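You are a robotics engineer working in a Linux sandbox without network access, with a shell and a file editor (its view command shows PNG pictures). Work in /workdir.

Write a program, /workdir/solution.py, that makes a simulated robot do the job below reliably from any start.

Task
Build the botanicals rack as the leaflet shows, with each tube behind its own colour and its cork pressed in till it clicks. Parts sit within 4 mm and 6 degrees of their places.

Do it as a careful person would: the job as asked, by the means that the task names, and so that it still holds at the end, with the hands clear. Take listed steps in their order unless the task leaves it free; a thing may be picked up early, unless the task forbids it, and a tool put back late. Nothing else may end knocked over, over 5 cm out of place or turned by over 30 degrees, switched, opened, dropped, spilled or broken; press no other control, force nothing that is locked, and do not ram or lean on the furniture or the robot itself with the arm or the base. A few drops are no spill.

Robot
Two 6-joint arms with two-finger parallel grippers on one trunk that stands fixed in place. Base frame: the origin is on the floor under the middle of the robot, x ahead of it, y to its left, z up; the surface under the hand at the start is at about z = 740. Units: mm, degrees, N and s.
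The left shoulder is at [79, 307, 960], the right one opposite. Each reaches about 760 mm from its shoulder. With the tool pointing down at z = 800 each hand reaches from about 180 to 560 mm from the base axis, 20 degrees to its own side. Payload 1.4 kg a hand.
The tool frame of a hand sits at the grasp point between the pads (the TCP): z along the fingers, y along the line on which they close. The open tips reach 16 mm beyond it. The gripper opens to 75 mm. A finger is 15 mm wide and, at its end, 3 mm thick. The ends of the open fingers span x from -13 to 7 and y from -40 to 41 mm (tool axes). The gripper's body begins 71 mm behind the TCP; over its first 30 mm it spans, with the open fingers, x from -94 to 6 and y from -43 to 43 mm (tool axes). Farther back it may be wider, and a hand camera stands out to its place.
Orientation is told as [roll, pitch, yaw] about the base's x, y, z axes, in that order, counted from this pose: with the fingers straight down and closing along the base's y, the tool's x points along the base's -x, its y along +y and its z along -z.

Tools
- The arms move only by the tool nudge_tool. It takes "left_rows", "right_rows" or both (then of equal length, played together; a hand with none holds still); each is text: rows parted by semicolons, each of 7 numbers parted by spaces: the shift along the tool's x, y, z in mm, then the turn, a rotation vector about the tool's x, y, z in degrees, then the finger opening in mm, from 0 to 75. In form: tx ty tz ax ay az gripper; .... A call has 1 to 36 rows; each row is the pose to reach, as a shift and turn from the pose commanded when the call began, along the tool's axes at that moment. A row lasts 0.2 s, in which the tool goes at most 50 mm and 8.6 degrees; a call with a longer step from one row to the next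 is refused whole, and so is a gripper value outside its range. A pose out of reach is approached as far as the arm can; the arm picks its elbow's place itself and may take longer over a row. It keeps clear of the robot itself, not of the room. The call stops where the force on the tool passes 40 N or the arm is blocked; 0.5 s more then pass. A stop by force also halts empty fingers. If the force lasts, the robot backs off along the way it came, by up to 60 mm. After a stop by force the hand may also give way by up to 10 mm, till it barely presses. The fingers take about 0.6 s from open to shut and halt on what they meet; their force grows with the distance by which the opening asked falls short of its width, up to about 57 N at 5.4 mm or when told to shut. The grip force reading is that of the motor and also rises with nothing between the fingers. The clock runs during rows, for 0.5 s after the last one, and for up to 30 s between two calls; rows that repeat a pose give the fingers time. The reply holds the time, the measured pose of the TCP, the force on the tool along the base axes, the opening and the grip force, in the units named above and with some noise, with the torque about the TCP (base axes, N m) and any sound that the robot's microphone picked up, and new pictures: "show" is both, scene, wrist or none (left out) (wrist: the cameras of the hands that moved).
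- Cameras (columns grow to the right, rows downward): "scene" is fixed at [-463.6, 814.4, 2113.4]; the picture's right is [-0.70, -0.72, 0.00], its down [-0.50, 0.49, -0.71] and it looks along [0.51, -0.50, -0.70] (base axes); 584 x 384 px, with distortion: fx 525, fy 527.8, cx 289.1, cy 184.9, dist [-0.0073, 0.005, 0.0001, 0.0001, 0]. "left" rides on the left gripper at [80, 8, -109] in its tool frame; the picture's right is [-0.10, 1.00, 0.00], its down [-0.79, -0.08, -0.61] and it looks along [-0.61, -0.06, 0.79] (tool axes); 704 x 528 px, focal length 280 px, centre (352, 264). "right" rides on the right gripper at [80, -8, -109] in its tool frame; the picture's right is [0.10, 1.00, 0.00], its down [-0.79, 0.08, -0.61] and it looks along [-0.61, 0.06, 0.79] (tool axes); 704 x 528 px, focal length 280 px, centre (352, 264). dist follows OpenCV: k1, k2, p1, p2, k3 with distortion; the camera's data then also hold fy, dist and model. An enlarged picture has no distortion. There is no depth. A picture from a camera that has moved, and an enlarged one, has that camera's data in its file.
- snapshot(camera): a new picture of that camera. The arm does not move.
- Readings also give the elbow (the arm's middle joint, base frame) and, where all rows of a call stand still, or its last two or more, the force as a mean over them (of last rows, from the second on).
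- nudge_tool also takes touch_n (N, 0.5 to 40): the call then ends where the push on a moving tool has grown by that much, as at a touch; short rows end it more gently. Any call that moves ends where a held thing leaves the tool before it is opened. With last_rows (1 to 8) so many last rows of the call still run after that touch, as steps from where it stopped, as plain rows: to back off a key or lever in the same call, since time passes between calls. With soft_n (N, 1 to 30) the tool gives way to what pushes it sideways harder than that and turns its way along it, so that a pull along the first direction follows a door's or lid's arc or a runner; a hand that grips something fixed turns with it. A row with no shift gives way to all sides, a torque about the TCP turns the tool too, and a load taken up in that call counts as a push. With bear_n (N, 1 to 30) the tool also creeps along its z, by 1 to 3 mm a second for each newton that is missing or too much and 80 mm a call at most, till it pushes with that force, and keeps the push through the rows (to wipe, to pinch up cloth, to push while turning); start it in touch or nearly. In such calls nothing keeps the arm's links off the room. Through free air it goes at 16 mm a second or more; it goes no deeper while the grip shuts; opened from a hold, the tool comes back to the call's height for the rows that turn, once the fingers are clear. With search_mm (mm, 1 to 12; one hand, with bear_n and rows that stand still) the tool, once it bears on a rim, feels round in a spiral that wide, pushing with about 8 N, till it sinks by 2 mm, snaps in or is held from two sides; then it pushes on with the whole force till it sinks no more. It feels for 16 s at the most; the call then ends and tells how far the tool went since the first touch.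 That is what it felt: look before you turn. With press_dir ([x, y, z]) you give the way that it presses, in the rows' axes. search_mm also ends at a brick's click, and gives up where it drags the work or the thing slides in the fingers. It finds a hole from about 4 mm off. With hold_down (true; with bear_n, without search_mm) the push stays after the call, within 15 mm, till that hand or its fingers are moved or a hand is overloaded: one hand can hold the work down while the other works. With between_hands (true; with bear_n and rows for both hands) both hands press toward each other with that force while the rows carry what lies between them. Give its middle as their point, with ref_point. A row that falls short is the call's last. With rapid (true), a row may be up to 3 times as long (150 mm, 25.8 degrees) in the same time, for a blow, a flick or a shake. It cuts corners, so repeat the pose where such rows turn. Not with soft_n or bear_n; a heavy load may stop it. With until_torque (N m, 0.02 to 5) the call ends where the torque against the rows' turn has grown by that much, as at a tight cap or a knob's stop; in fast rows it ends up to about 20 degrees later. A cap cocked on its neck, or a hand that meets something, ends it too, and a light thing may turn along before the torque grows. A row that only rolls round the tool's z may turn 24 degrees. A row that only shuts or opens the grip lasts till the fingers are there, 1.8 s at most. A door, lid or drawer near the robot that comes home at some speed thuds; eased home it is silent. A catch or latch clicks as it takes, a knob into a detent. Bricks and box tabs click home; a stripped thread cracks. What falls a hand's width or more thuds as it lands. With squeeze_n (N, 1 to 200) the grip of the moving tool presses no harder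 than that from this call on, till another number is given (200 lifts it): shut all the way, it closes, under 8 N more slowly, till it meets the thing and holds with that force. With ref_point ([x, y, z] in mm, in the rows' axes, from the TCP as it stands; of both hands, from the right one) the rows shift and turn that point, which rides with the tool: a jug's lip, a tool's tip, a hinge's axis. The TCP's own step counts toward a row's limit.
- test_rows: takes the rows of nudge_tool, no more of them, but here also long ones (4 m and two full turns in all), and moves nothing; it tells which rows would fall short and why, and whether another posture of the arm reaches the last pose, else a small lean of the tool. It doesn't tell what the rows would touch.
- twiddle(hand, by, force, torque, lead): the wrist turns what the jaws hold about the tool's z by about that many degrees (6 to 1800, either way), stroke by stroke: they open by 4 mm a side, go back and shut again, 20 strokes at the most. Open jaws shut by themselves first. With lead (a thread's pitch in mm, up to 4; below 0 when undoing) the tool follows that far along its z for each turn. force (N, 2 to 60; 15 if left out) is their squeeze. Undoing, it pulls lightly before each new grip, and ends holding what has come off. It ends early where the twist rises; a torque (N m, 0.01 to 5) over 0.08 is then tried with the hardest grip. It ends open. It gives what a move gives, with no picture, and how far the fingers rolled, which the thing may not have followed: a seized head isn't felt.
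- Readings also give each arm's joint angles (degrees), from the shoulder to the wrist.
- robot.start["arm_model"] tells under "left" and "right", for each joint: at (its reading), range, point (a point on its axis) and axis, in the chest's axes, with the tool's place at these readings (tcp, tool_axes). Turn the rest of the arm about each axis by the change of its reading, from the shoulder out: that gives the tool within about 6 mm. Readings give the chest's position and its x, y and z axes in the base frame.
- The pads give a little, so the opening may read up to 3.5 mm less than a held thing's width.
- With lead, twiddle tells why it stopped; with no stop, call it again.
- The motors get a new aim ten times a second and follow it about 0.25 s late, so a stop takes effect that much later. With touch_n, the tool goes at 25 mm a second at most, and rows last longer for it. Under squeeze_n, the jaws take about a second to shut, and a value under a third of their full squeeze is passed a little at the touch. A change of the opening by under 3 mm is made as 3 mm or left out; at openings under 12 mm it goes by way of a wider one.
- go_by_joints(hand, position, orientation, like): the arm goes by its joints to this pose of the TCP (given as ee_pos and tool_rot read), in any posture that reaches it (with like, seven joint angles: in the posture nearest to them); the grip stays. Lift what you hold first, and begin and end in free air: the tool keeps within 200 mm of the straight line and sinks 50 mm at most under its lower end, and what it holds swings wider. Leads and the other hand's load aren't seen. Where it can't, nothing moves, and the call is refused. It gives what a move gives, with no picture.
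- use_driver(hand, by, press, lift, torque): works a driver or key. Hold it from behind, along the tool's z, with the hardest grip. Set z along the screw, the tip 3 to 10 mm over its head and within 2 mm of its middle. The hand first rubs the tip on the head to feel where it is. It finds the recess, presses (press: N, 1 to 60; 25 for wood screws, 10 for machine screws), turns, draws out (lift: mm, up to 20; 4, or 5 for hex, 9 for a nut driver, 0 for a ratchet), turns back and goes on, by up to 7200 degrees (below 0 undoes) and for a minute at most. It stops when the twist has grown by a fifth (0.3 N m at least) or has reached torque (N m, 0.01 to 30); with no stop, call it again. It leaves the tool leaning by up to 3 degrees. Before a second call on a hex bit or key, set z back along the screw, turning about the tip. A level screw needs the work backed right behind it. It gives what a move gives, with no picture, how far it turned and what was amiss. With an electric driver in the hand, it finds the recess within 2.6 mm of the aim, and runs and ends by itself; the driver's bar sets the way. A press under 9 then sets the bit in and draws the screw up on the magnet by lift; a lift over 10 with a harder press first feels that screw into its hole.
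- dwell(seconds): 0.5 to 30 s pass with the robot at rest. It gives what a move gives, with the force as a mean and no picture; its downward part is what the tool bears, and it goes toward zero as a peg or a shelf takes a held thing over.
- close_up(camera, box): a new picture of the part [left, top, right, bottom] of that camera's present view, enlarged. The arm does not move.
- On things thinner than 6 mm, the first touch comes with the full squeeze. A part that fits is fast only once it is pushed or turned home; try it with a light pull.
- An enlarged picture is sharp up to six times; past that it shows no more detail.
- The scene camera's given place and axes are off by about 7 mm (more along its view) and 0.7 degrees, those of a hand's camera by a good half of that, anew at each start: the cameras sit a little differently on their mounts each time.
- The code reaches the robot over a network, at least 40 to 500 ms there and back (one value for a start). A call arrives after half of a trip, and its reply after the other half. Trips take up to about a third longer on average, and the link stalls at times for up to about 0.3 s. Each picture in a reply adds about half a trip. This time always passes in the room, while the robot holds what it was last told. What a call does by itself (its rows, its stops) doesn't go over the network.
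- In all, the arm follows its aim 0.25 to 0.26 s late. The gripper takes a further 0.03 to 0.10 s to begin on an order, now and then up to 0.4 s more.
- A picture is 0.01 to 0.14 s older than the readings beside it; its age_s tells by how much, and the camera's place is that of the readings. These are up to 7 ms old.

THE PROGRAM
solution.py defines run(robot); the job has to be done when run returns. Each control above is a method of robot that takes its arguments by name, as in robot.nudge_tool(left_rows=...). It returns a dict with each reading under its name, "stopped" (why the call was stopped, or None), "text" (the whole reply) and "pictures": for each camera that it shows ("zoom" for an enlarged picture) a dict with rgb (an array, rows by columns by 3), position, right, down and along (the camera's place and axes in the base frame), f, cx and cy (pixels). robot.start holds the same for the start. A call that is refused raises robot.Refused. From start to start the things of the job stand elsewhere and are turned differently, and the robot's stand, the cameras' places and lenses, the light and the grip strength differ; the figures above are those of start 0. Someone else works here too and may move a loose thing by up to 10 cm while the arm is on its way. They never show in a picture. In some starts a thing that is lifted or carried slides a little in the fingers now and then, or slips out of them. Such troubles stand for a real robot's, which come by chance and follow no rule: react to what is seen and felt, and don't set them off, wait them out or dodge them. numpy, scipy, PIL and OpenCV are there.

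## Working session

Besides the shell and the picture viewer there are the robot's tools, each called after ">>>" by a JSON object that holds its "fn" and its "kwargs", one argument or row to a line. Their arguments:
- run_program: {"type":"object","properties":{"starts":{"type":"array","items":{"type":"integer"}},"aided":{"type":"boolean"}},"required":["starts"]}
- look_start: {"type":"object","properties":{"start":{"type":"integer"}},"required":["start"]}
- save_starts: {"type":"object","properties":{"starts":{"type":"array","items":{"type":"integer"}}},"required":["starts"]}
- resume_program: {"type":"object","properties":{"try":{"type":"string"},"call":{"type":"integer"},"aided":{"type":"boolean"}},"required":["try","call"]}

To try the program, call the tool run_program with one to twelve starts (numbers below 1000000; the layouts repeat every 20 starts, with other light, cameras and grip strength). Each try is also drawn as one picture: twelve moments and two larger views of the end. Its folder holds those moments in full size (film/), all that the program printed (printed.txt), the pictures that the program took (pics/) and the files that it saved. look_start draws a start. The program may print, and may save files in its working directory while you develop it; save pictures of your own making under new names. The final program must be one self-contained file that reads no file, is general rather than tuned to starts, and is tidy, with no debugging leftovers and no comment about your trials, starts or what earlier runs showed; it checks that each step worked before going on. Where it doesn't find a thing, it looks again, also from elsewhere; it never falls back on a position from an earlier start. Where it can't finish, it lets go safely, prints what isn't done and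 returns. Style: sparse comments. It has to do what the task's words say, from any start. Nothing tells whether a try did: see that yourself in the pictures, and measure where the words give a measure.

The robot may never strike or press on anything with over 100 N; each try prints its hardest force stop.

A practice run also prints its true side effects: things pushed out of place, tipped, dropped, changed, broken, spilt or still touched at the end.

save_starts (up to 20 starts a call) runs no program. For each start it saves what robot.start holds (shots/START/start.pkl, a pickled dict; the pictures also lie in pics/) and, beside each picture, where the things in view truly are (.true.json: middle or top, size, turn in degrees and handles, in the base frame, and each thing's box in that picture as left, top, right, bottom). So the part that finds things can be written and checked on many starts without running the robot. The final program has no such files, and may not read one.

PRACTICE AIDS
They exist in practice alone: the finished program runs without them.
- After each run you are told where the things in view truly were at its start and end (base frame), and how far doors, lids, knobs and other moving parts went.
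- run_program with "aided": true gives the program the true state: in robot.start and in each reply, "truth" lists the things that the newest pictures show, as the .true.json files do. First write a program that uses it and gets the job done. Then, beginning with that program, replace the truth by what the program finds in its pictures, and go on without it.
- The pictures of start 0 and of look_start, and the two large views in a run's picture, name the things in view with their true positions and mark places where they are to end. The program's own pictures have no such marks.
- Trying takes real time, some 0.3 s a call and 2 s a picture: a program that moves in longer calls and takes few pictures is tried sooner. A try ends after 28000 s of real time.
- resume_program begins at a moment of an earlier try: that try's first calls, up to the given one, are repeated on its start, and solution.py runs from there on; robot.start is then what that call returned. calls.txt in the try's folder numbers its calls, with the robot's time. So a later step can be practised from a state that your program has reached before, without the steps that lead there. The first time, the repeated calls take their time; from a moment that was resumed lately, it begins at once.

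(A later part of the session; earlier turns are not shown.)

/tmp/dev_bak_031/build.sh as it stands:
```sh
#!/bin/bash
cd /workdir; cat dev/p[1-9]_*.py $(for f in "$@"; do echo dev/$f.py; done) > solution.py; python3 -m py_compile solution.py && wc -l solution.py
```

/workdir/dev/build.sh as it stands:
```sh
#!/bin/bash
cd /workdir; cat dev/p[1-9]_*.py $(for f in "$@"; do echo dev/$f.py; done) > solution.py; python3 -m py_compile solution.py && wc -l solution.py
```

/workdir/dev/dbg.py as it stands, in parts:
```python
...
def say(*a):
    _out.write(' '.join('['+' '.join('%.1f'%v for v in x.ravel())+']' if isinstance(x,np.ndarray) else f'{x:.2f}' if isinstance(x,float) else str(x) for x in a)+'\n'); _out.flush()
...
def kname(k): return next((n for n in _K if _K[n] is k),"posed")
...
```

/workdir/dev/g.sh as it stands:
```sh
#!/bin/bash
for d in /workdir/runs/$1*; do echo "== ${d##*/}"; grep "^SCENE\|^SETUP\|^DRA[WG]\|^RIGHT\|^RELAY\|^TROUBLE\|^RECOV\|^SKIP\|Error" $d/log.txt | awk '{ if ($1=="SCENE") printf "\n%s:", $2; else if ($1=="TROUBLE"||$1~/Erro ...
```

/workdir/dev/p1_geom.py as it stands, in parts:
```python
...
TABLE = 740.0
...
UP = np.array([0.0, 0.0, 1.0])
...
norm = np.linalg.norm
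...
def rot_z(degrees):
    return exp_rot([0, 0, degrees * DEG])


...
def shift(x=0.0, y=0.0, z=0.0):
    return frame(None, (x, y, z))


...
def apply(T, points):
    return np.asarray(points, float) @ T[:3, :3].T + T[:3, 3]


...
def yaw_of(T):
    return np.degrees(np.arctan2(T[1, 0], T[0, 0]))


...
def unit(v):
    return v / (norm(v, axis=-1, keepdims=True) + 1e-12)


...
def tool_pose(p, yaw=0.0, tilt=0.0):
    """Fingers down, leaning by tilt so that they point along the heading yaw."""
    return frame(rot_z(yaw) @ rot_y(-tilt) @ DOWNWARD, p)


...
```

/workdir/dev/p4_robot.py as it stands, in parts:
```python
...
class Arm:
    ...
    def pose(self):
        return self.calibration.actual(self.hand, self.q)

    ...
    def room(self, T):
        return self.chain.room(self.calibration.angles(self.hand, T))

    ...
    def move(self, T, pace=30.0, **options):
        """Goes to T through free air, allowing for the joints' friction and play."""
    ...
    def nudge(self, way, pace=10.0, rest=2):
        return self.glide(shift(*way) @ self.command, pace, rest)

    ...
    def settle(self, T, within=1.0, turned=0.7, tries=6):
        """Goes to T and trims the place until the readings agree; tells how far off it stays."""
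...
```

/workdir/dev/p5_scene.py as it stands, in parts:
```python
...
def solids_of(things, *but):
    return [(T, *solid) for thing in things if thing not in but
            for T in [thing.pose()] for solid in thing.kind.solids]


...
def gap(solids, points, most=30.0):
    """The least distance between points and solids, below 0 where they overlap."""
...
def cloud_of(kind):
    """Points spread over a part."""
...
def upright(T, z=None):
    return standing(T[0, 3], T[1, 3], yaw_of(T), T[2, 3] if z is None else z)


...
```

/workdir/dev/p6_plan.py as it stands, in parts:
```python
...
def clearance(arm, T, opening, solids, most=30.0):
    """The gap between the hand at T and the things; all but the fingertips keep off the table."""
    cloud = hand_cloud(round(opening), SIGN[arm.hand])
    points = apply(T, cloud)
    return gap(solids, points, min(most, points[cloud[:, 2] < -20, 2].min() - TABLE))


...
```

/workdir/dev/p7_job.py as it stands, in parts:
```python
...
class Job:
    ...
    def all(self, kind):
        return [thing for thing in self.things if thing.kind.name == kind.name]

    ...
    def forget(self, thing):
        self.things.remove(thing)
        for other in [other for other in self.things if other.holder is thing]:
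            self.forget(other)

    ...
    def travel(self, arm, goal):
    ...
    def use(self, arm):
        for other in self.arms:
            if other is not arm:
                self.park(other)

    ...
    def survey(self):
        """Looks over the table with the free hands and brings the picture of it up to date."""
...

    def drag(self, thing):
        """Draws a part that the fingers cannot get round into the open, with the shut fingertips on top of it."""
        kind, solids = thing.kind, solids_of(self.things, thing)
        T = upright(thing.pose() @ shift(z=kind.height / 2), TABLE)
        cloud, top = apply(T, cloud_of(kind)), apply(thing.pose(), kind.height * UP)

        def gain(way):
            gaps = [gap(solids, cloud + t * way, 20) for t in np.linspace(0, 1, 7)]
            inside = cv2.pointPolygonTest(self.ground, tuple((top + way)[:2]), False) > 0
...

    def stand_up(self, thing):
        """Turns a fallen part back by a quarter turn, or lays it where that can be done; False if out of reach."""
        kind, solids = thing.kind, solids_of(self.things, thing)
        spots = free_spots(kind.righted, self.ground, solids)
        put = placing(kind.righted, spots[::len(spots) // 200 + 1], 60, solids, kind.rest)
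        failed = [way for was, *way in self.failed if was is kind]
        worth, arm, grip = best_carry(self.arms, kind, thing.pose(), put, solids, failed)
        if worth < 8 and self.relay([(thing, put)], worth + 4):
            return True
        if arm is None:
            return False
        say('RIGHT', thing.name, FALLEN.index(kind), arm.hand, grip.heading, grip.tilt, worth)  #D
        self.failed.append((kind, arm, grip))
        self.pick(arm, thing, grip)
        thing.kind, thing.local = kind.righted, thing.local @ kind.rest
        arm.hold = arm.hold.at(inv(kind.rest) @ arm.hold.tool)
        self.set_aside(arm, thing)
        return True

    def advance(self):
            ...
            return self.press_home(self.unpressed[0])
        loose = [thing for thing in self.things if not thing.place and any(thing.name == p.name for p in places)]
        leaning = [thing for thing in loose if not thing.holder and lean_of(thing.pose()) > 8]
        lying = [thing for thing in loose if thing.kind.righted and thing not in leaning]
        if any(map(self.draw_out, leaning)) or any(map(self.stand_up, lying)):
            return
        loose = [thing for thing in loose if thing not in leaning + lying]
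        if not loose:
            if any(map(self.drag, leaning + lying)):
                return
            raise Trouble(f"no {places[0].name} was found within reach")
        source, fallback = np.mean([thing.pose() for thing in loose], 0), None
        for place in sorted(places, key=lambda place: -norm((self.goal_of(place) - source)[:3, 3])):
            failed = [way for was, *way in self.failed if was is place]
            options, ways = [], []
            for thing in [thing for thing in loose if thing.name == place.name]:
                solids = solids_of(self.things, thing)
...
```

View /tmp/m.png

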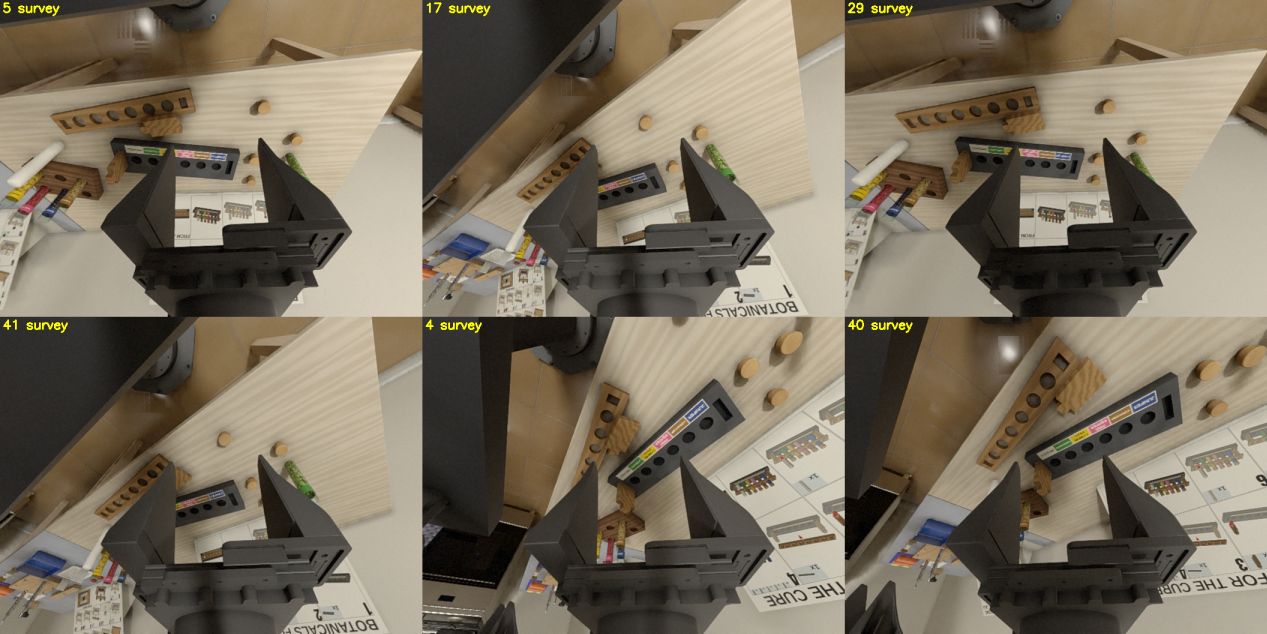

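```bash
cd /workdir && for k in 1 2 3; do awk -v k=$k '/^DRAG/{n++} n==k' runs/037_start140/log.txt | awk '/^travel/{t++} t==2' | grep "^ #" | tail -7 | cut -c1-130; echo; done; cat dev/p4_robot.py
```

```text
 #700 l 5 [0.0 0.1 2.5 0.0 0.0 0.0 0.0]  -> [360.5 -47.3 781.9] F [0.6 -1.4 0.9] w 0.00  
 #701 l 5 [0.0 0.1 2.5 0.0 0.0 0.0 0.0]  -> [360.7 -47.1 781.7] F [0.2 0.6 1.2] w 0.00  
 #702 l 5 [0.6 0.1 2.5 -0.0 0.2 0.0 0.0]  -> [360.7 -47.3 781.6] F [-0.7 0.2 1.1] w 0.00  
 #703 l 6 [1.8 -0.6 4.9 0.2 0.4 0.1 0.0]  -> [360.6 -47.5 781.0] F [-0.6 1.2 4.2] w 0.00  
 #704 l 26 [37.5 75.3 4.8 0.0 0.0 0.0 0.0]  -> [378.9 32.9 761.9] F [1.1 0.2 0.3] w 0.00  
 #705 l 6 [-1.0 -3.4 0.5 0.8 0.1 -0.1 0.0]  -> [378.6 31.9 762.6] F [-0.6 0.2 -0.2] w 0.00  
 #706 l 9 [0.4 -2.3 -49.9 0.0 0.0 0.0 0.0]  -> [377.9 33.1 807.8] F [0.4 0.0 -0.7] w 0.00  

 #740 l 5 [-0.0 0.1 2.5 0.0 0.0 0.0 0.0]  -> [363.1 -33.7 780.5] F [-0.4 1.3 0.5] w 0.00  
 #741 l 5 [-0.0 0.1 2.5 0.0 0.0 0.0 0.0]  -> [363.5 -33.4 780.3] F [1.3 -1.1 1.2] w 0.00  
 #742 l 6 [1.9 -0.9 4.8 0.1 0.5 0.0 0.0]  -> [363.0 -33.3 780.0] F [0.4 1.1 3.0] w 0.00  
 #743 l 36 [87.5 104.4 3.3 0.0 0.0 0.0 0.0]  -> [359.8 105.4 761.5] F [1.1 -1.5 0.9] w 0.00  
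 #744 l 5 [5.0 6.0 0.2 0.0 0.0 0.0 0.0]  -> [360.6 110.8 761.0] F [1.0 -0.8 -0.2] w 0.00  
 #745 l 6 [-0.6 -2.0 2.2 0.5 0.6 0.1 0.0]  -> [359.5 110.5 760.7] F [0.6 -0.6 -0.5] w 0.00  
 #746 l 9 [1.3 -1.8 -49.9 0.0 0.0 0.0 0.0]  -> [358.5 111.8 807.2] F [-0.9 0.2 0.0] w 0.00  

 #779 l 5 [-0.0 0.1 2.5 0.0 0.0 0.0 0.0]  -> [360.1 -2.6 779.8] F [0.5 1.3 0.2] w 0.00  
 #780 l 5 [-0.0 0.1 2.5 0.0 0.0 0.0 0.0]  -> [359.9 -3.0 779.5] F [-0.6 1.0 1.9] w 0.00  
 #781 l 5 [0.7 0.1 2.5 -0.0 0.2 0.0 0.0]  -> [359.9 -3.0 779.4] F [1.0 -1.5 4.3] w 0.00  
 #782 l 6 [2.2 0.3 2.8 0.1 0.3 0.1 0.0]  -> [359.8 -3.1 779.2] F [1.0 -0.8 4.3] w 0.00  
 #783 l 22 [26.8 63.6 2.2 0.0 0.0 0.0 0.0]  -> [379.4 58.1 771.4] F [1.5 -0.6 2.2] w 0.00  
 #784 l 6 [-7.6 -3.8 -6.3 0.7 -1.6 -0.2 0.0]  -> [379.4 57.1 772.2] F [-0.5 -0.3 -0.3] w 0.00  
 #785 l 9 [-0.7 -1.9 -50.0 0.0 0.0 0.0 0.0]  -> [377.7 60.5 816.3] F [-0.4 -0.3 0.1] w 0.00  



# ------------------------------------------------------------- the arms

class Trouble(Exception):
    """A step did not work."""


class Calibration:
    """Where the arms truly are against their readings, learned from things on the table.

    Per arm: joint offsets, joint gains, a step of the whole arm, a shift of the tool.
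    The last three states are the base's x, y and yaw, which tie both arms together."""
    SIGMA = np.r_[0.8, 1.2, 1.2, 2.5, 2.5, 2.5, [0.3] * 6, 0.4, 0.8, 0.2, 7, 7, 7, 2, 2, 3]
    USUAL = np.array([0, 20, 90, 60, 90, 0])
    PIVOT = shift(400, 0, TABLE)
    WOBBLE = np.linalg.inv(spread(0.22, 0.9))

    def __init__(self, start):
        self.chains = {hand: Chain(start, hand) for hand in HANDS}
        self.span = {"left": slice(0, 21), "right": slice(21, 42)}
        self.reset()

    def reset(self):
        self.x = np.zeros(45)
        self.P = np.diag(np.r_[self.SIGMA, self.SIGMA, 300, 300, 300] ** 2)

    def errors(self, hand, x=None):
        x = (self.x if x is None else x)[self.span[hand]]
        whole = self.PIVOT @ step_frame(np.r_[x[12:15] * DEG, x[15:18]]) @ inv(self.PIVOT)
        return x[:6] - x[6:12] * self.USUAL / 30, 1 + x[6:12] / 30, whole, shift(*x[18:])

    def actual(self, hand, q, x=None):
        """The tool's true pose at these joint readings."""
        offsets, gains, whole, tip = self.errors(hand, x)
        return whole @ self.chains[hand].forward(q * gains + offsets)[0] @ tip

    def angles(self, hand, T):
        """The joint readings at which the tool truly is at T."""
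        offsets, gains, whole, tip = self.errors(hand)
        return (self.chains[hand].solve(inv(whole) @ T @ inv(tip)) - offsets) / gains

    def set_base(self, T):
        self.x[42:] = T[0, 3], T[1, 3], yaw_of(T)

    def learn(self, view, fit, is_base=False):
        """Takes in a thing that stands on the table; False if it does not agree."""
        held = inv(view.cam @ inv(view.mount)) @ fit.T
        rows = list(range(6)) if is_base else [0, 1, 5]

        def miss(x):
            T = self.actual(view.hand, view.q, x) @ held
            level = standing(*x[42:]) if is_base else standing(T[0, 3], T[1, 3], yaw_of(T))
            return frame_step(inv(level) @ T)[rows]

        carry = adjoint(inv(held))
        noise = carry @ self.WOBBLE @ carry.T + 4 * np.linalg.inv(fit.info + spread(30, 100))
        x = self.x
        for _ in range(2):
            error = miss(x)
            H = np.zeros((len(rows), 45))
            for i in np.r_[self.span[view.hand], 42:45]:
                H[:, i] = (miss(x + 0.01 * np.eye(45)[i]) - error) / 0.01
            error = error + H @ (self.x - x)
            weight = np.linalg.inv(H @ self.P @ H.T + noise[np.ix_(rows, rows)])
            gain = self.P @ H.T @ weight
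            x = self.x - gain @ error
        if error @ weight @ error > 10 * len(rows):
            return False
        self.x, self.P = x, self.P - gain @ H @ self.P
        self.P = (self.P + self.P.T) / 2
        return True


def camera_pose(picture):
    axes = np.array([picture["right"], picture["down"], picture["along"]], float).T
    return frame(orthonormal(axes), picture["position"])


class Link:
    """The robot's controls and its latest readings."""

    def __init__(self, robot):
        self.robot, self.reply, self.clicked = robot, robot.start, False

    def call(self, name, **arguments):
        try:
            reply = getattr(self.robot, name)(**arguments)
        except self.robot.Refused as refusal:
            raise Trouble(f"the robot refused {name}: {refusal}")
        if "left_ee_pos" in reply:
            self.reply = reply
        self.clicked |= bool(re.search(r"heard:.*(snap|click)", reply["text"]))
        return reply


class Arm:
    """One arm with its camera. Poses given to it and told by it are true ones."""
    PLAY = 0.11
    DRAG = np.array([0.1, 0.2, 0.12, 0.19, 0.23, 0.17])
    SPRINGS = np.array([80, 80, 80, 10, 10, 10]) * 1000 * DEG
    FLEX = np.array([0.07, 0.07, 0.07, 0.11, 0.11, 0.11])

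    def __init__(self, link, calibration, hand):
        self.link, self.calibration, self.hand = link, calibration, hand
        self.chain = calibration.chains[hand]
        self.command = self.reading = self.told()
        self.q = self.chain.solve(self.reading)
        self.opening, self.slack, self.hold, self.views = 75.0, 0.0, None, []
        self.mount = self.nominal = inv(self.reading) @ camera_pose(link.reply["pictures"][hand])

    def get(self, name):
        return np.array(self.link.reply[f"{self.hand}_{name}"], float)

    def told(self):
        R = Rotation.from_euler("xyz", self.get("tool_rot"), degrees=True).as_matrix()
        return frame(R @ DOWNWARD, self.get("ee_pos"))

    def note(self, reading):
        """Takes in a reading. The arm bends under load, and follows its first motor only beyond that joint's play."""
        q = self.chain.solve(reading)
        q -= self.FLEX * (self.chain.solve(self.command) - q)
        self.slack = np.clip(self.q[0] - q[0], -self.PLAY, self.PLAY)
        q[0] += self.slack
        self.reading, self.q = reading, q

    def pose(self):
        return self.calibration.actual(self.hand, self.q)

    def width(self):
        return float(self.get("gripper_width"))

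    def room(self, T):
        return self.chain.room(self.calibration.angles(self.hand, T))

    def stretch(self):
        """By how many degrees each joint is commanded beyond where it is."""
        return self.chain.solve(self.command) - self.chain.solve(self.reading)

    def levers(self, point):
        """Each joint's torque for a unit force at the point."""
        _, points, axes = self.chain.forward(self.q)
        return np.cross(axes, point - points)

    def lead(self):
        """How far the command lies beyond the tool."""
        return self.command[:3, 3] - self.reading[:3, 3]

    def play(self, commands, **options):
        rows = [frame_step(inv(self.command) @ T) for T in commands]
        text = "; ".join(" ".join(f"{value:.4f}" for value in (*row[3:], *row[:3] / DEG, self.opening))
                         for row in rows)
        reply = self.link.call("nudge_tool", **{f"{self.hand}_rows": text}, **options)
        self.command = self.told() if reply["stopped"] else commands[-1]
        self.note(self.told())
        return reply

    def glide(self, B, pace, rest=2, **options):
        """Moves the command to B on a straight line, smoothly, so that the soft arm does not swing."""
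        A = self.command
        step = frame_step(inv(A) @ B)
        length = max(norm(step[3:]) / pace, norm(step[:3]) / DEG / min(6.5, pace / 3))
        speed = np.convolve(np.ones(max(int(np.ceil(length)), 2)), np.ones(3))
        commands = [between(A, B, t) for t in np.cumsum(speed) / speed.sum()] + [B] * rest
        for first in range(0, len(commands), 36):
            reply = self.play(commands[first:first + 36], **options)
            if reply["stopped"]:
                break
        return reply

    def move(self, T, pace=30.0, **options):
        """Goes to T through free air, allowing for the joints' friction and play."""
        q = self.calibration.angles(self.hand, T)
        way = np.clip((q - self.q) / 0.15, -1, 1)
        q[0] += way[0] * self.PLAY - (1 - abs(way[0])) * self.slack
        reply = self.glide(self.chain.forward(q + way * self.DRAG)[0], pace, **options)
        if not reply["stopped"]:
            sag = self.stretch() - way * self.DRAG
            sag -= 0.75 * np.clip(sag, -0.45, 0.45)
            self.command = self.chain.forward(self.chain.solve(self.command) - sag)[0]
            self.note(self.reading)
        return reply

    def nudge(self, way, pace=10.0, rest=2):
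        return self.glide(shift(*way) @ self.command, pace, rest)

    def push(self, force, point, T=None):
        """Bears with this force at the point, from where it is or from the pose T near by."""
        q = self.chain.solve(self.reading) + self.levers(point) @ force / self.SPRINGS
        if T is not None:
            q += self.calibration.angles(self.hand, T) - self.q
        q = np.clip(q, self.chain.range[:, 0] + 1, self.chain.range[:, 1] - 1)
        return self.glide(self.chain.forward(q)[0], 8)

    def shoulder(self, weight, point):
        """Takes over a weight from what it rests on, or hands it back."""
        self.push(weight * UP, point)
        self.command = self.reading

    def descend(self, step, point):
        """Shifts the command by a step that goes down; False once the point bears on something.

        A hand that stays behind is pressed straight down, since a further shift would also push it sideways."""
        height = self.pose()[2, 3]
        stopped = self.glide(step @ self.command, 10, 1)["stopped"]
        while not stopped and self.lead()[2] < -3.5 and height - self.pose()[2, 3] < 1.2:
            if self.lead()[2] < -6.5:
                return False
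            give = self.levers(point)[:, 2] / self.SPRINGS
            give *= 2.5 / (give @ self.levers(self.reading[:3, 3])[:, 2] * DEG)
            stopped = self.glide(self.chain.forward(self.chain.solve(self.command) - give)[0], 10, 1)["stopped"]
            say('   lean', self.lead(), height - self.pose()[2, 3])  #D
        return not stopped

    def grip(self, opening):
        self.opening = float(opening)
        return self.play([self.command] * 3)

    def settle(self, T, within=1.0, turned=0.7, tries=6):
        """Goes to T and trims the place until the readings agree; tells how far off it stays."""
        self.move(T, 10)
        for attempt in range(tries + 1):
            miss = T[:3, 3] - self.pose()[:3, 3]
            square = norm(frame_step(inv(self.pose()) @ T)[:3]) < turned * DEG
            say('   settle', miss, norm(frame_step(inv(self.pose()) @ T)[:3]) / DEG)  #D
            if attempt == tries or (square and norm(miss) < within + 0.2 * attempt):
                return norm(miss)
            if square:
                self.nudge((0.7 if attempt < 2 else 0.45) * miss)
            else:
                self.move(T, 10)

    def place_view(self, view):
        view.set_mount(self.mount)
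        view.cam = self.calibration.actual(self.hand, view.q) @ self.mount
        return view

    def view_of(self, picture):
        self.note(camera_pose(picture) @ inv(self.nominal))
        return self.place_view(View(picture, self.hand, self.q, self.reading, self.width()))

    def look(self):
        return self.view_of(self.link.call("snapshot", camera=self.hand)["pictures"][self.hand])

    def look_closely(self, points, border=14):
        """An enlarged picture of the part of the view that holds these points."""
        X = apply(inv(self.pose() @ self.mount), points)
        uv = np.clip(X[:, :2] / np.maximum(X[:, 2:], 20) * 280 + [352, 264], 0, [704, 528])
        half = np.clip(((uv.max(0) - uv.min(0)) / 2 + border) @ np.diag([1, 4 / 3]), 80, 352).max()
        half = np.array([4, 3]) * int(half / 4)
        middle = np.int32(np.clip((uv.max(0) + uv.min(0)) / 2, half, [704, 528] - half))
        box = [int(v) for v in np.r_[middle - half, middle + half]]
        return self.view_of(self.link.call("close_up", camera=self.hand, box=box)["pictures"]["zoom"])
```

```bash
cd /workdir && cat dev/p6_plan.py
```

```text
# ------------------------------------------------------ grips and routes

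class Grip:
    """One way to hold a part across width, give or take play; tool is the tool's pose in the part's axes."""

    def __init__(self, tool, width, slack, weight, cost=0.0, play=3.5):
        self.tool, self.width, self.slack, self.weight, self.cost, self.play = tool, width, slack, weight, cost, play
        self.tips = apply(tool, [0, 0, 16])
        self.heading = np.degrees(np.arctan2(-tool[0, 1], tool[1, 1]))
        self.tilt = np.degrees(np.arctan2(-tool[2, 0], -tool[2, 2]))

    def at(self, tool):
        return Grip(tool, self.width, self.slack, self.weight, self.cost, self.play)

    def holds(self, reading):
        return abs(reading + 1.5 - self.width) < self.play


def upright_grips(width, slack, weight, height, heading, tilts, best):
    return [Grip(tool_pose((0, 0, height), heading, tilt) @ shift(z=-16), width, slack, weight, abs(tilt - best) / 8)
            for tilt in tilts]


def righting_grips(width, slack, weight, xs, z):
    return [Grip(tool_pose((x, 0, z), heading, tilt) @ shift(z=-12), width, slack, weight, abs(tilt) / 20 + 3 * (x != xs[0]))
            for x in xs for heading in (0, 180)
            for tilt in ((0, -15, 15, -25, 30, -33, 40, -40, 45, -45, 50, 55) if x == xs[0] else (0, 15, -15))]


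def loose_grips(kind):
    """Level grips on a part that leans, which may turn between the pads as they shut."""
    size, grips = np.ptp(kind.righted.corners, axis=0), []
    for x, heading, tilt in itertools.product((0, -18, 18, -36, 26), (0, 180), (0, 15, -15, 30)):
        section = apply(kind.rest, box_corners([x], (-size[1] / 2, size[1] / 2), (0, size[2])))
        (x, y, z), width = section.mean(0), np.ptp(section[:, 1])
        low = min(section[section[:, 1].argmin(), 2], section[section[:, 1].argmax(), 2], z)
        for height, cost in ((low, 0), (z, 4)):
            grips.append(Grip(tool_pose((x, y, max(height - 5, 4.5)), heading, tilt) @ shift(z=-16), width, 16,
                              GRIPS[kind.righted][0].weight, cost + abs(tilt) / 20 + abs(x) / 12, max(width - 10, 3.5)))
    return grips


GRIPS = {
    SIDE: upright_grips(14, 22, 0.2, 54, 90, range(-10, 51, 10), 10),
    RAIL: upright_grips(50, 20, 0.8, 2, 0, range(-20, 31, 10), 0),
    TUBE: upright_grips(25, 16, 0.4, 100, 90, range(0, 66, 5), 15),
    PESTLE: upright_grips(25, 16, 1.7, 108, 90, range(0, 66, 5), 15),
    CORK: upright_grips(27, 20, 0, 14, 90, range(0, 46, 5), 10),
    FLAT_SIDE: righting_grips(50, 16, 0.2, (14, -12, -36), 8.5),
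    EDGEWISE_SIDE: righting_grips(14, 22, 0.2, (10, -12, -36), 32),
    LYING_CORK: righting_grips(27, 20, 0, [5], 12.5),
    UPENDED_CORK: righting_grips(19.6, 20, 0, [0], 22.5),
    LYING_TUBE: righting_grips(25, 16, 0.4, (30, 0, -35), 11),
    LYING_PESTLE: righting_grips(24.4, 16, 1.7, (20, 0, -25), 11),
}
RELEASE = 8.0


class Place:
    """Where a part belongs on its holder; entries are the heights of the openings on its way down."""

    def __init__(self, stage, name, holder, seat, entries):
        self.stage, self.name, self.holder, self.seat, self.entries = stage, name, holder, seat, entries
        self.kind = (SIDE, RAIL, TUBE, CORK, PESTLE)[stage]


RAIL_SEAT = SLOT_FLOOR + SHOULDER
TWO_HOLES = [RAIL_SEAT + 12 - HOLE_FLOOR, BASE_TOP - HOLE_FLOOR]
PLACES = ([Place(0, "side", "base", shift(x, 0, SLOT_FLOOR), [BASE_TOP - SLOT_FLOOR]) for x in (-SLOT_X, SLOT_X)]
          + [Place(1, "rail", "base", shift(z=RAIL_SEAT), [15])]
          + [Place(2, name, "base", shift(x, 0, HOLE_FLOOR), TWO_HOLES) for name, x in zip(LABELS[:5], HOLES)]
          + [Place(3, "cork", name, shift(z=114), [11]) for name in LABELS[:5]]
          + [Place(4, "white", "base", shift(HOLES[5], 0, HOLE_FLOOR), TWO_HOLES)])


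@functools.cache
def hand_cloud(opening, sign):
    """Points spread over the gripper, its camera and the wrist."""
    pieces = [wireframe(part, 7 if i < 4 else 18) for i, part in enumerate(gripper_parts(opening, sign))]
    pieces.append(wireframe(box_corners((0, 104), (sign * 8 - 20, sign * 8 + 20), (-100, -135)), 20))
    pieces.append(box_corners((60, 88), (sign * 8 - 20, sign * 8 + 20), [-88]))
    pieces += [arc(-44, 0, z, 50, 0, n=14)[:, :3] for z in range(-110, -280, -25)]
    points = np.vstack(pieces)
    return points[np.unique(np.round(points / 3), axis=0, return_index=True)[1]]


def clearance(arm, T, opening, solids, most=30.0):
    """The gap between the hand at T and the things; all but the fingertips keep off the table."""
    cloud = hand_cloud(round(opening), SIGN[arm.hand])
    points = apply(T, cloud)
    return gap(solids, points, min(most, points[cloud[:, 2] < -20, 2].min() - TABLE))


def turned(kind, T):
    """The poses in which a part at T looks the same."""
    return [T @ frame(rot_z(turn)) for turn in range(0, 360, kind.period or 10)]


def best_stance(arm, kind, T, grip, slack, solids, rise):
    """The best (worth, pose of the part) in which to hold a part at T and lift it by rise."""
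    options = []
    for pose in turned(kind, T):
        tool = pose @ grip.tool
        bearing = np.degrees(np.arctan2(*(tool[:3, 3] - arm.chain.points[0])[1::-1]))
        askew = abs(wrap(yaw_of(tool) + 180 - bearing))
        room = min(arm.room(tool), arm.room(shift(z=rise) @ tool)) if askew < 112 else -1
        if room > 3:
            options.append((min(room, 16) / 2 - askew / 40, pose))
    best = (-np.inf, None)
    for worth, pose in sorted(options, key=lambda option: -option[0]):
        if worth + 10 < best[0]:
            break
        clear = clearance(arm, pose @ grip.tool, grip.width + slack, solids, 10)
        if clear > 1.5 and worth + clear > best[0]:
            hidden = hides(solids, (pose @ grip.tool @ arm.mount)[:3, 3], apply(pose, [grip.tips]))[0]
            best = max(best, (worth + clear - 2.5 * hidden, pose), key=lambda option: option[0])
    return best


def placing(kind, goals, rise, solids, rest=np.eye(4)):
    """Gives a function that rates an arm and a grip for setting a part down at the best of the goals."""
    @functools.cache
    def put(arm, grip):
        grip = grip.at(inv(rest) @ grip.tool)
        return max((best_stance(arm, kind, goal, grip, RELEASE, solids, rise)[0] for goal in goals if abs(grip.tilt) < 70),
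                   default=-np.inf)
    return put


def best_carry(arms, kind, start, put, solids, failed=(), grips=None):
    """The best (worth, arm, grip) for taking a part at start and setting it down; failed ways count less."""
    best = (-np.inf, None, None)
    for arm, grip in itertools.product(arms, grips or GRIPS[kind]):
        cost = grip.cost + 3 * sum(abs(grip.tilt - was.tilt) < 8 for used, was in failed if used is arm)
        if 1.4 * 18 - cost < best[0] or put(arm, grip) == -np.inf:
            continue
        take = best_stance(arm, kind, start, grip, grip.slack, solids, 60)[0]
        worth = min(take, put(arm, grip)) + 0.2 * (take + put(arm, grip)) - cost
        if worth > best[0]:
            best = (worth, arm, grip)
    return best


def free_spots(kind, ground, solids):
    """Poses in which a part can stand well clear of the others, inside the outline ground."""
    cloud, spots = cloud_of(kind), []
    for x, y, yaw in itertools.product(range(220, 620, 30), range(-500, 400, 30), range(0, kind.period or 1, 20)):
        T = standing(x, y, yaw)
        if all(cv2.pointPolygonTest(ground, tuple(p[:2]), False) > 0 for p in apply(T, kind.corners)):
            spots.append((gap(solids, apply(T, cloud), 28), T))
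    least = max([clear for clear, _ in spots] + [9]) - 3
    return [T for clear, T in spots if clear >= least]


def raised(T, z):
    return shift(z=max(0, z - T[2, 3])) @ T


def route(arm, goal, cloud, solids):
    """Corners of a clear way to goal that starts and ends upright; None if there is none."""
    start = arm.pose()
    least = min(1, arm.room(start) - 0.5)

    def passable(A, B, margin):
        step = frame_step(inv(A) @ B)
        for t in np.linspace(0, 1, int(norm(step[3:]) / 20 + norm(step[:3]) / DEG / 8) + 2):
            T = between(A, B, t)
            points = apply(T, cloud)
            if arm.room(T) < least or points[:, 2].min() < TABLE + margin or gap(solids, points, margin) < margin:
                return False
        return True

    def column(T, margin):
        poses = []
        for lift in range(0, 280, 20):
            if arm.room(shift(z=lift) @ T) < least:
                break
            if passable(shift(z=lift) @ T, shift(z=lift) @ T, margin):
                poses.append(shift(z=lift) @ T)
        return poses[:2] + poses[2::2][:3]

    def by_joints(A, B):
        a, b = (arm.calibration.angles(arm.hand, T) for T in (A, B))
        return [arm.calibration.actual(arm.hand, a + t * (b - a)) for t in (0.25, 0.5, 0.75)]

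    middle = between(start, goal, 0.5)
    inward = unit(arm.chain.points[0] - middle[:3, 3]) * [1, 1, 0]
    vias = [[]] + [[raised(shift(*(inward * pull)) @ middle, z)] for pull in (0, 70, 140, -70) for z in (940, 1020)]
    for margin in (22, 12, 5):
        ends = list(itertools.product(column(start, margin), column(goal, margin)))
        ways = [[A, *via, B] for A, B in ends for via in vias + [by_joints(A, B)]]
        ways.sort(key=lambda way: norm(np.diff([T[:3, 3] for T in [start, *way, goal]], axis=0), axis=1).sum()
                  + 40 * len(way))
        known = {}
        for way in ways:
            for A, B in zip(way, way[1:]):
                if (id(A), id(B)) not in known:
                    known[id(A), id(B)] = passable(A, B, margin)
                if not known[id(A), id(B)]:
                    break
            else:
                way.append(goal)
                return [B for A, B in zip([start] + way, way) if norm(A - B) > 1e-6]
    return None
```

```bash
cd /workdir && grep -n -B12 -A6 "stop" runs/038_start143/log.txt | grep -v "   settle" | cut -c1-190 | head -50
```

```text
9-   TRUE holed rail [271.0 -135.0 746.0] 70.00 [740.0, 752.0]
10-   TRUE juniper tube [333.0 -292.0 752.0] 164.00 [734.0, 770.0]
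11-   TRUE coriander tube [413.0 -411.0 807.0] -84.00 [745.0, 870.0]
12-   TRUE pink pepper tube [484.0 -514.0 807.0] -84.00 [745.0, 870.0]
13-   TRUE lemon peel tube [424.0 -520.0 807.0] -84.00 [745.0, 870.0]
14-   TRUE cardamom tube [419.0 -465.0 807.0] -84.00 [745.0, 870.0]
15-   TRUE pestle [445.0 88.0 808.0] 22.00 [740.0, 877.0]
16-   TRUE cork [301.0 73.0 753.0] -150.00 [740.0, 766.0]
17-   TRUE cork [353.0 108.0 753.0] -114.00 [740.0, 766.0]
18-   TRUE cork [531.0 114.0 753.0] -105.00 [740.0, 766.0]
19-   TRUE cork [451.0 266.0 753.0] -106.00 [740.0, 766.0]
20-   TRUE filling block [449.0 -462.0 758.0] -84.00 [740.0, 776.0]
21: #730 l 21 [73.0 -20.4 -362.6 -64.4 38.6 -76.2 40.4]  -> [293.0 425.9 1009.8] F [1.5 1.4 1.4] w 40.90  stops so far: 1, the hardest at 40 N
22: #731 l 9 [63.4 -84.0 -2.4 4.1 8.3 25.2 75.0]  -> [276.7 325.2 997.0] F [0.4 1.1 -0.6] w 74.90  stops so far: 1, the hardest at 40 N
23-   TRUE cork [321.0 288.0 753.0] -67.00 [740.0, 766.0]
24- #732 snapshot 
25: #733 l 8 [-145.9 -6.4 12.5 -0.3 -4.0 -5.3 75.0]  -> [423.7 322.6 999.3] F [-1.0 0.3 -0.6] w 74.90  stops so far: 1, the hardest at 40 N
26- #734 snapshot 
27-   TRUE leaflet [622.0 -136.0 873.0] -92.00 [740.0, 1005.0]
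28: #735 l 9 [14.9 -163.2 13.1 6.7 -3.9 29.6 75.0]  -> [428.7 161.3 984.7] F [-0.9 1.2 -0.8] w 74.90  stops so far: 1, the hardest at 40 N
29- #736 snapshot 
30: #737 l 9 [-45.4 -174.5 35.9 -2.2 -13.1 -10.1 75.0]  -> [409.9 -20.3 966.4] F [-0.9 1.1 0.1] w 74.90  stops so far: 1, the hardest at 40 N
31- #738 snapshot 
32: #739 l 11 [52.9 59.3 -44.9 9.7 19.7 38.6 75.0]  -> [356.7 50.2 974.1] F [-0.1 -0.1 -0.8] w 74.90  stops so far: 1, the hardest at 40 N
33- #740 snapshot 
34: #741 l 13 [68.4 -42.5 -21.2 -4.4 1.4 -55.1 75.0]  -> [281.2 79.4 988.9] F [0.8 -0.2 -0.5] w 74.90  stops so far: 1, the hardest at 40 N
35- #742 snapshot 
36-travel left [280.0 430.0 1010.0]
37: #743 l 14 [-29.6 344.0 -28.7 -5.1 -10.0 -24.0 75.0]  -> [290.0 425.7 1011.1] F [-0.5 -1.0 -0.6] w 74.90  stops so far: 1, the hardest at 40 N
38: #744 r 9 [46.9 92.5 -8.5 -5.8 6.3 -25.8 75.0]  -> [274.9 -337.8 1002.5] F [1.5 0.6 0.2] w 74.80  stops so far: 1, the hardest at 40 N
39- #745 snapshot 
40: #746 r 8 [-146.4 -11.2 14.9 1.2 -4.3 5.6 75.0]  -> [419.4 -334.9 1001.3] F [-0.8 -0.2 0.1] w 74.80  stops so far: 1, the hardest at 40 N
41- #747 snapshot 
42: #748 r 9 [-8.3 167.1 5.5 -6.5 -5.5 -29.3 75.0]  -> [431.8 -171.5 989.0] F [0.0 -0.5 -0.3] w 74.80  stops so far: 1, the hardest at 40 N
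43- #749 snapshot 
44: #750 r 9 [-65.9 172.1 28.5 3.3 -13.7 10.8 75.0]  -> [412.1 13.4 968.3] F [0.6 0.2 1.1] w 74.80  stops so far: 1, the hardest at 40 N
45- #751 snapshot 
46: #752 r 11 [55.6 -54.1 -42.5 -12.0 18.6 -39.5 75.0]  -> [361.9 -56.3 979.3] F [1.9 2.2 0.5] w 74.80  stops so far: 1, the hardest at 40 N
47- #753 snapshot 
48: #754 r 13 [66.9 51.3 -22.2 4.2 2.1 55.1 75.0]  -> [282.0 -88.0 991.6] F [0.9 0.7 0.8] w 74.80  stops so far: 1, the hardest at 40 N
49- #755 snapshot 
50-  @0 survey
51-  @1 survey
52-  @2 survey
53-  @3 survey
54-  @4 survey
--
68-  refind cork 0.95
69-  refind cork 0.96
70-  refind cork 0.90
```

```bash
cd /workdir && cat /tmp/ed1.py; cat > /tmp/e97.py <<'EOF'
import re
p='/workdir/dev/p7_job.py'; s=open(p).read()
a=s.index("    def drag(self, thing):"); b=s.index("    def stand_up(self, thing):")
new='''    def shove(self, thing):
        """Pushes a part that the fingers cannot get round into the open; False if there is no way to."""
        plan = best_shove(self.arms, thing, self.things, self.ground)
        if plan:
            arm, tool, way = plan
            say('DRAG', thing.name, kname(thing.kind), arm.hand, tool[:3, 3], way)  #D
            self.use(arm)
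            arm.opening = 0.0
            self.travel(arm, shift(z=60) @ tool)
            arm.settle(shift(z=30) @ tool, 2, 1, 3)
            if not arm.move(tool, pace=15, touch_n=12)["stopped"]:
                arm.move(shift(*way) @ tool, pace=5, touch_n=12)
                arm.nudge(-6 * unit(way))
            arm.nudge(60 * UP)
            self.forget(thing)
            self.survey()
        return bool(plan)

'''
s=s[:a]+new+s[b:]
s=s.replace("map(self.drag,","map(self.shove,")
open(p,'w').write(s)
p='/workdir/dev/p6_plan.py'; s=open(p).read()
new='''def best_shove(arms, thing, things, ground):
    """The (arm, pose of the shut hand, shift) that pushes a part clear of the others; None if there is none."""
    T = upright(thing.pose() @ shift(z=thing.kind.height / 2), TABLE)
    cloud, own, others = apply(T, cloud_of(thing.kind)), solids_of([thing]), solids_of(things, thing)

    def gain(way):
        gaps = [gap(others, cloud + t * way, 20) for t in np.linspace(0, 1, 7)]
        inside = cv2.pointPolygonTest(ground, tuple(T[:2, 3] + way[:2]), False) > 0
        return gaps[-1] - gaps[0] - norm(way) / 20 if inside and min(gaps) > min(gaps[0], 1) - 1 else 0

    ways = [rot_z(yaw_of(T) + turn)[:, 0] * length for turn in range(0, 360, 15) for length in (25, 45, 70, 100, 130)]
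    for way in sorted((way for way in ways if gain(way) > 3), key=gain, reverse=True):
        behind = (T[:3, 3] + 5 * UP - back * unit(way) for back in itertools.count(0, 2))
        tips = next(point for point in behind if gap(own, point[None], 20) > 13)
        way = way + 10 * unit(way)
        for tilt, turn, arm in itertools.product((0, 15, 30), (90, 270, 0, 180, 45, 135, 225, 315), arms):
            tool = tool_pose(tips, np.degrees(np.arctan2(way[1], way[0])) + turn, tilt) @ shift(z=-16)
            poses = [shift(z=60) @ tool] + [shift(*(t * way)) @ tool for t in np.linspace(0, 1, 9)]
            if (all(arm.room(pose) > 6 and clearance(arm, pose, 0, others) > 3 for pose in poses)
                    and clearance(arm, tool, 0, own) > 3):
                return arm, tool, way
    return None


def raised(T, z):'''
s=s.replace("def raised(T, z):",new)
open(p,'w').write(s)
EOF
python3 /tmp/e97.py; grep -n "def gap" -A16 dev/p*.py | cut -d- -f3- ; grep -n "def solids_of" -A8 dev/p*.py | cut -d- -f3-; dev/build.sh dbg x21 x23
```

```text
import re
def sub(f,a,b,n=1):
    s=open(f).read(); assert s.count(a)>=1,(f,a[:60]); assert n!=1 or s.count(a)==1,(f,'many',a[:60]); open(f,'w').write(s.replace(a,b))
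def between(f,a,b,new):
    s=open(f).read(); i=s.index(a); j=s.index(b,i) if b else len(s); open(f,'w').write(s[:i]+new+s[j:])
dev/p5_scene.py:48:def gap(solids, points, most=30.0):
    """The least distance between points and solids, below 0 where they overlap."""
    near, far = points.min(0), points.max(0)
    for T, low, high, is_round in solids:
        middle = T[:3, :3] @ np.add(low, high) / 2 + T[:3, 3]
        half = abs(T[:3, :3]) @ np.subtract(high, low) / 2 + max(most, 0)
        if (middle + half < near).any() or (middle - half > far).any():
            continue
        X = (points - T[:3, 3]) @ T[:3, :3]
        d = np.maximum(low - X, X - high)
        if is_round:
            d = np.c_[np.hypot(X[:, 0], X[:, 1]) - high[0], d[:, 2]]
        most = min(most, (norm(np.maximum(d, 0), axis=1) + np.minimum(d.max(1), 0)).min())
    return most


def wireframe(corners, pitch):
dev/p5_scene.py:21:def solids_of(things, *but):
    return [(T, *solid) for thing in things if thing not in but
            for T in [thing.pose()] for solid in thing.kind.solids]


def family(things, thing):
    """A thing and all that rides on it."""
    return [thing] + [part for other in things if other.holder is thing for part in family(things, other)]

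2288 solution.py
```

>>> {"fn": "resume_program", "kwargs": {
  "try": "036_start140",
  "call": 661,
  "aided": true
}}

```text
start 140: the program ran to its end; ended at 1842 s after 184 calls; force stops 0; side effects: none; picture: runs/039_start140/film.png
truly, at the start (base frame, mm): slate rack base middle [469.0, -28.0, 752.0], turned -102.0 degrees; rack side middle [399.0, 212.0, 786.0], turned -101.0 degrees; rack side middle [338.0, 322.0, 786.0], turned -100.0 degrees; holed rail middle [324.0, -119.0, 746.0], turned 94.0 degrees; juniper tube middle [536.0, -380.0, 807.0], turned -111.0 degrees; coriander tube middle [499.0, -307.0, 807.0], turned -111.0 degrees; pink pepper tube middle [516.0, -431.0, 807.0], turned -111.0 degrees; lemon peel tube middle [460.0, -410.0, 807.0], turned -111.0 degrees; cardamom tube middle [479.0, -359.0, 807.0], turned -111.0 degrees; pestle middle [555.0, -328.0, 813.0], turned -111.0 degrees; cork middle [337.0, 188.0, 753.0], turned -62.0 degrees; cork middle [569.0, 173.0, 753.0], turned 175.0 degrees; cork middle [431.0, 274.0, 753.0], turned -100.0 degrees; cork middle [485.0, 176.0, 753.0], turned -85.0 degrees; cork middle [508.0, 226.0, 753.0], turned -76.0 degrees; curing dish middle [372.0, -785.0, 758.0], turned -90.0 degrees
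truly, at the end (base frame, mm): slate rack base middle [469.0, -28.0, 752.0], turned -102.0 degrees; rack side middle [439.0, -164.0, 796.0], turned 78.0 degrees; rack side middle [365.0, 125.0, 786.0], turned 180.0 degrees; holed rail middle [324.0, -119.0, 746.0], turned 94.0 degrees; juniper tube middle [535.0, -380.0, 807.0], turned -111.0 degrees; coriander tube middle [499.0, -307.0, 807.0], turned -111.0 degrees; pink pepper tube middle [516.0, -431.0, 807.0], turned -111.0 degrees; lemon peel tube middle [460.0, -410.0, 807.0], turned -111.0 degrees; cardamom tube middle [492.0, 274.0, 802.0], turned 53.0 degrees; pestle middle [391.0, -320.0, 808.0], turned -178.0 degrees; cork middle [337.0, 188.0, 753.0], turned -62.0 degrees; cork middle [569.0, 173.0, 753.0], turned 175.0 degrees; cork middle [483.0, 176.0, 753.0], turned -85.0 degrees; cork middle [508.0, 226.0, 753.0], turned -76.0 degrees; filling block middle [507.0, -369.0, 758.0], turned -111.0 degrees; leaflet middle [726.0, 75.0, 873.0], turned -94.0 degrees
```

```bash
cd /workdir && dev/g.sh 039; grep -n "^DRAG\|find side f0 0.[6-9]\|TRUE rack side" runs/039_start140/log.txt | cut -c1-200 | head -24
```

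```text
== 039_start140
side: DRAG RIGHT(0) <the side has slipped> RECOVERED
7:   TRUE rack side [439.0 -164.0 796.0] 78.00 [750.0, 842.0]
8:   TRUE rack side [360.0 -42.0 754.0] 4.00 [740.0, 769.0]
77:  find side f0 0.79 0.83 [364.1 -40.1 748.7] -87.22 15.31
84:DRAG side f0 right [368.9 -99.7 761.0] [-6.8 139.8 0.0]
92:   TRUE rack side [370.0 80.0 747.0] 96.00 [740.0, 754.0]
149:  find side f0 0.83 0.92 [374.9 85.5 739.3] -93.17 0.20
150:  find side f0 0.63 0.93 [374.6 85.4 737.9] -92.45 0.11
180:   TRUE rack side [368.0 79.0 781.0] 40.00 [773.0, 789.0]
183:   TRUE rack side [367.0 77.0 814.0] 41.00 [805.0, 822.0]
185:   TRUE rack side [368.0 77.0 816.0] 43.00 [808.0, 825.0]
187:   TRUE rack side [365.0 125.0 825.0] 159.00 [779.0, 871.0]
193:   TRUE rack side [365.0 126.0 801.0] 160.00 [755.0, 848.0]
196:   TRUE rack side [365.0 126.0 799.0] 160.00 [753.0, 845.0]
199:   TRUE rack side [365.0 125.0 795.0] 160.00 [749.0, 841.0]
202:   TRUE rack side [365.0 125.0 792.0] 160.00 [746.0, 838.0]
204:   TRUE rack side [366.0 125.0 789.0] 160.00 [742.0, 835.0]
207:   TRUE rack side [366.0 125.0 786.0] 160.00 [740.0, 832.0]
249:   TRUE rack side [364.0 126.0 823.0] 159.00 [776.0, 869.0]
256:   TRUE rack side [365.0 125.0 820.0] 159.00 [774.0, 866.0]
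258:   TRUE rack side [365.0 125.0 818.0] 159.00 [772.0, 864.0]
260:   TRUE rack side [366.0 125.0 815.0] 159.00 [769.0, 861.0]
262:   TRUE rack side [366.0 124.0 812.0] 159.00 [766.0, 858.0]
264:   TRUE rack side [365.0 125.0 809.0] 159.00 [763.0, 855.0]
266:   TRUE rack side [365.0 125.0 806.0] 159.00 [760.0, 852.0]
```

```bash
cd /workdir && sed -n 225,256p runs/039_start140/log.txt | grep -v "settle" | cut -c1-170; grep -n "held" runs/039_start140/log.txt runs/038_start143/log.txt| cut -c1-150
```

```text
 #754 r 12 [163.6 88.9 43.7 -14.8 -5.8 44.5 66.0]  -> [464.0 -251.8 964.8] F [1.5 -0.7 -0.2] w 66.00  
 #755 r 12 [150.8 29.4 6.9 -11.7 -3.1 45.9 66.0]  -> [377.8 -377.4 992.1] F [1.6 0.1 0.9] w 66.00  
 #756 r 12 [112.6 -7.7 -13.1 -9.3 -3.1 46.1 66.0]  -> [275.7 -423.8 1009.6] F [0.4 -1.0 0.9] w 66.00  
travel left [371.0 133.0 873.0]
 #757 l 25 [83.7 -308.7 123.5 28.1 0.8 132.4 36.0]  -> [363.9 128.3 875.8] F [-0.5 0.8 0.8] w 36.00  
 #758 snapshot 
  refind side 0.83
  @28 stand
  stand side 0.83 111 [0.4 -0.1 -1.4 0.7 -2.0 1.4]
 #759 l 6 [2.4 1.1 17.2 0.3 0.5 1.4 36.0]  -> [365.3 125.7 859.0] F [-0.7 0.8 -0.3] w 36.00  
 #760 l 7 [7.0 -0.6 43.7 0.0 -0.5 -0.4 36.0] {'touch_n': 15} -> [364.6 124.5 816.2] F [0.5 0.7 0.0] w 36.00  
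 #761 snapshot 
 #762 close_up 
  @29 close
  close side 0.86 204 [-0.3 0.0 0.5 -0.2 1.1 2.0]
 #763 l 6 [5.7 0.3 3.4 -0.2 0.5 -0.9 36.0]  -> [366.0 125.9 810.5] F [-0.3 0.3 0.8] w 36.00  
 #764 l 6 [1.2 -0.8 0.3 0.0 0.0 0.0 36.0]  -> [365.5 127.8 808.8] F [-0.3 -0.8 0.6] w 36.00  
 #765 l 3 [0.0 0.0 0.0 0.0 0.0 0.0 0.0]  -> [365.3 128.2 808.1] F [0.8 -0.2 -0.1] w 13.20  
grasp miss [1.4 -0.1 1.5] 13.20
   GRIPPED side [2.9 4.8 0.9] z 785.08 w 13.20
 #766 l 6 [-1.8 1.0 -0.2 -0.0 0.0 0.4 0.0]  -> [364.8 127.9 808.0] F [-0.4 0.1 -0.1] w 13.20  
   TRUE rack side [364.0 126.0 823.0] 159.00 [776.0, 869.0]
 #767 l 8 [-7.8 -0.5 -39.2 0.0 0.0 0.0 0.0]  -> [363.8 128.4 844.8] F [0.4 -0.6 -1.3] w 13.20  
 #768 snapshot 
  held 0.87 78 1 [4.3 0.0 0.0 0.2 10.0 -17.2]
  @30 held
 #769 l 5 [0.5 0.0 2.5 0.0 0.0 0.0 0.0]  -> [364.2 128.0 844.3] F [1.1 -0.1 -0.8] w 13.20  
 #770 l 5 [0.5 0.0 2.5 0.0 0.0 0.0 0.0]  -> [364.5 127.8 843.9] F [0.5 0.2 -0.4] w 13.20  
   TRUE rack side [365.0 125.0 820.0] 159.00 [774.0, 866.0]
runs/039_start140/log.txt:191:  held 0.92 89 1 [-0.3 -0.2 -0.3 -0.4 -0.6 0.3]
runs/039_start140/log.txt:192:  @26 held
runs/039_start140/log.txt:252:  held 0.87 78 1 [4.3 0.0 0.0 0.2 10.0 -17.2]
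runs/039_start140/log.txt:253:  @30 held
runs/039_start140/log.txt:379:  held 0.81 67 1 [-0.1 0.2 0.0 -0.0 -0.1 0.2]
runs/039_start140/log.txt:380:  @45 held
runs/039_start140/log.txt:385:  held 0.99 67 1 [-0.1 0.3 0.1 -0.2 -0.3 0.3]
runs/039_start140/log.txt:386:  @46 held
runs/038_start143/log.txt:114:  held 0.85 93 1 [0.0 -4.1 -0.0 6.0 0.1 -1.3]
runs/038_start143/log.txt:115:  @14 held
runs/038_start143/log.txt:174:  held 0.82 98 1 [-0.5 -0.3 -0.0 0.4 -1.0 0.3]
runs/038_start143/log.txt:175:  @18 held
runs/038_start143/log.txt:186:  held 0.95 101 1 [-0.5 -0.3 -0.0 0.4 -1.0 0.3]
runs/038_start143/log.txt:187:  @19 held
```

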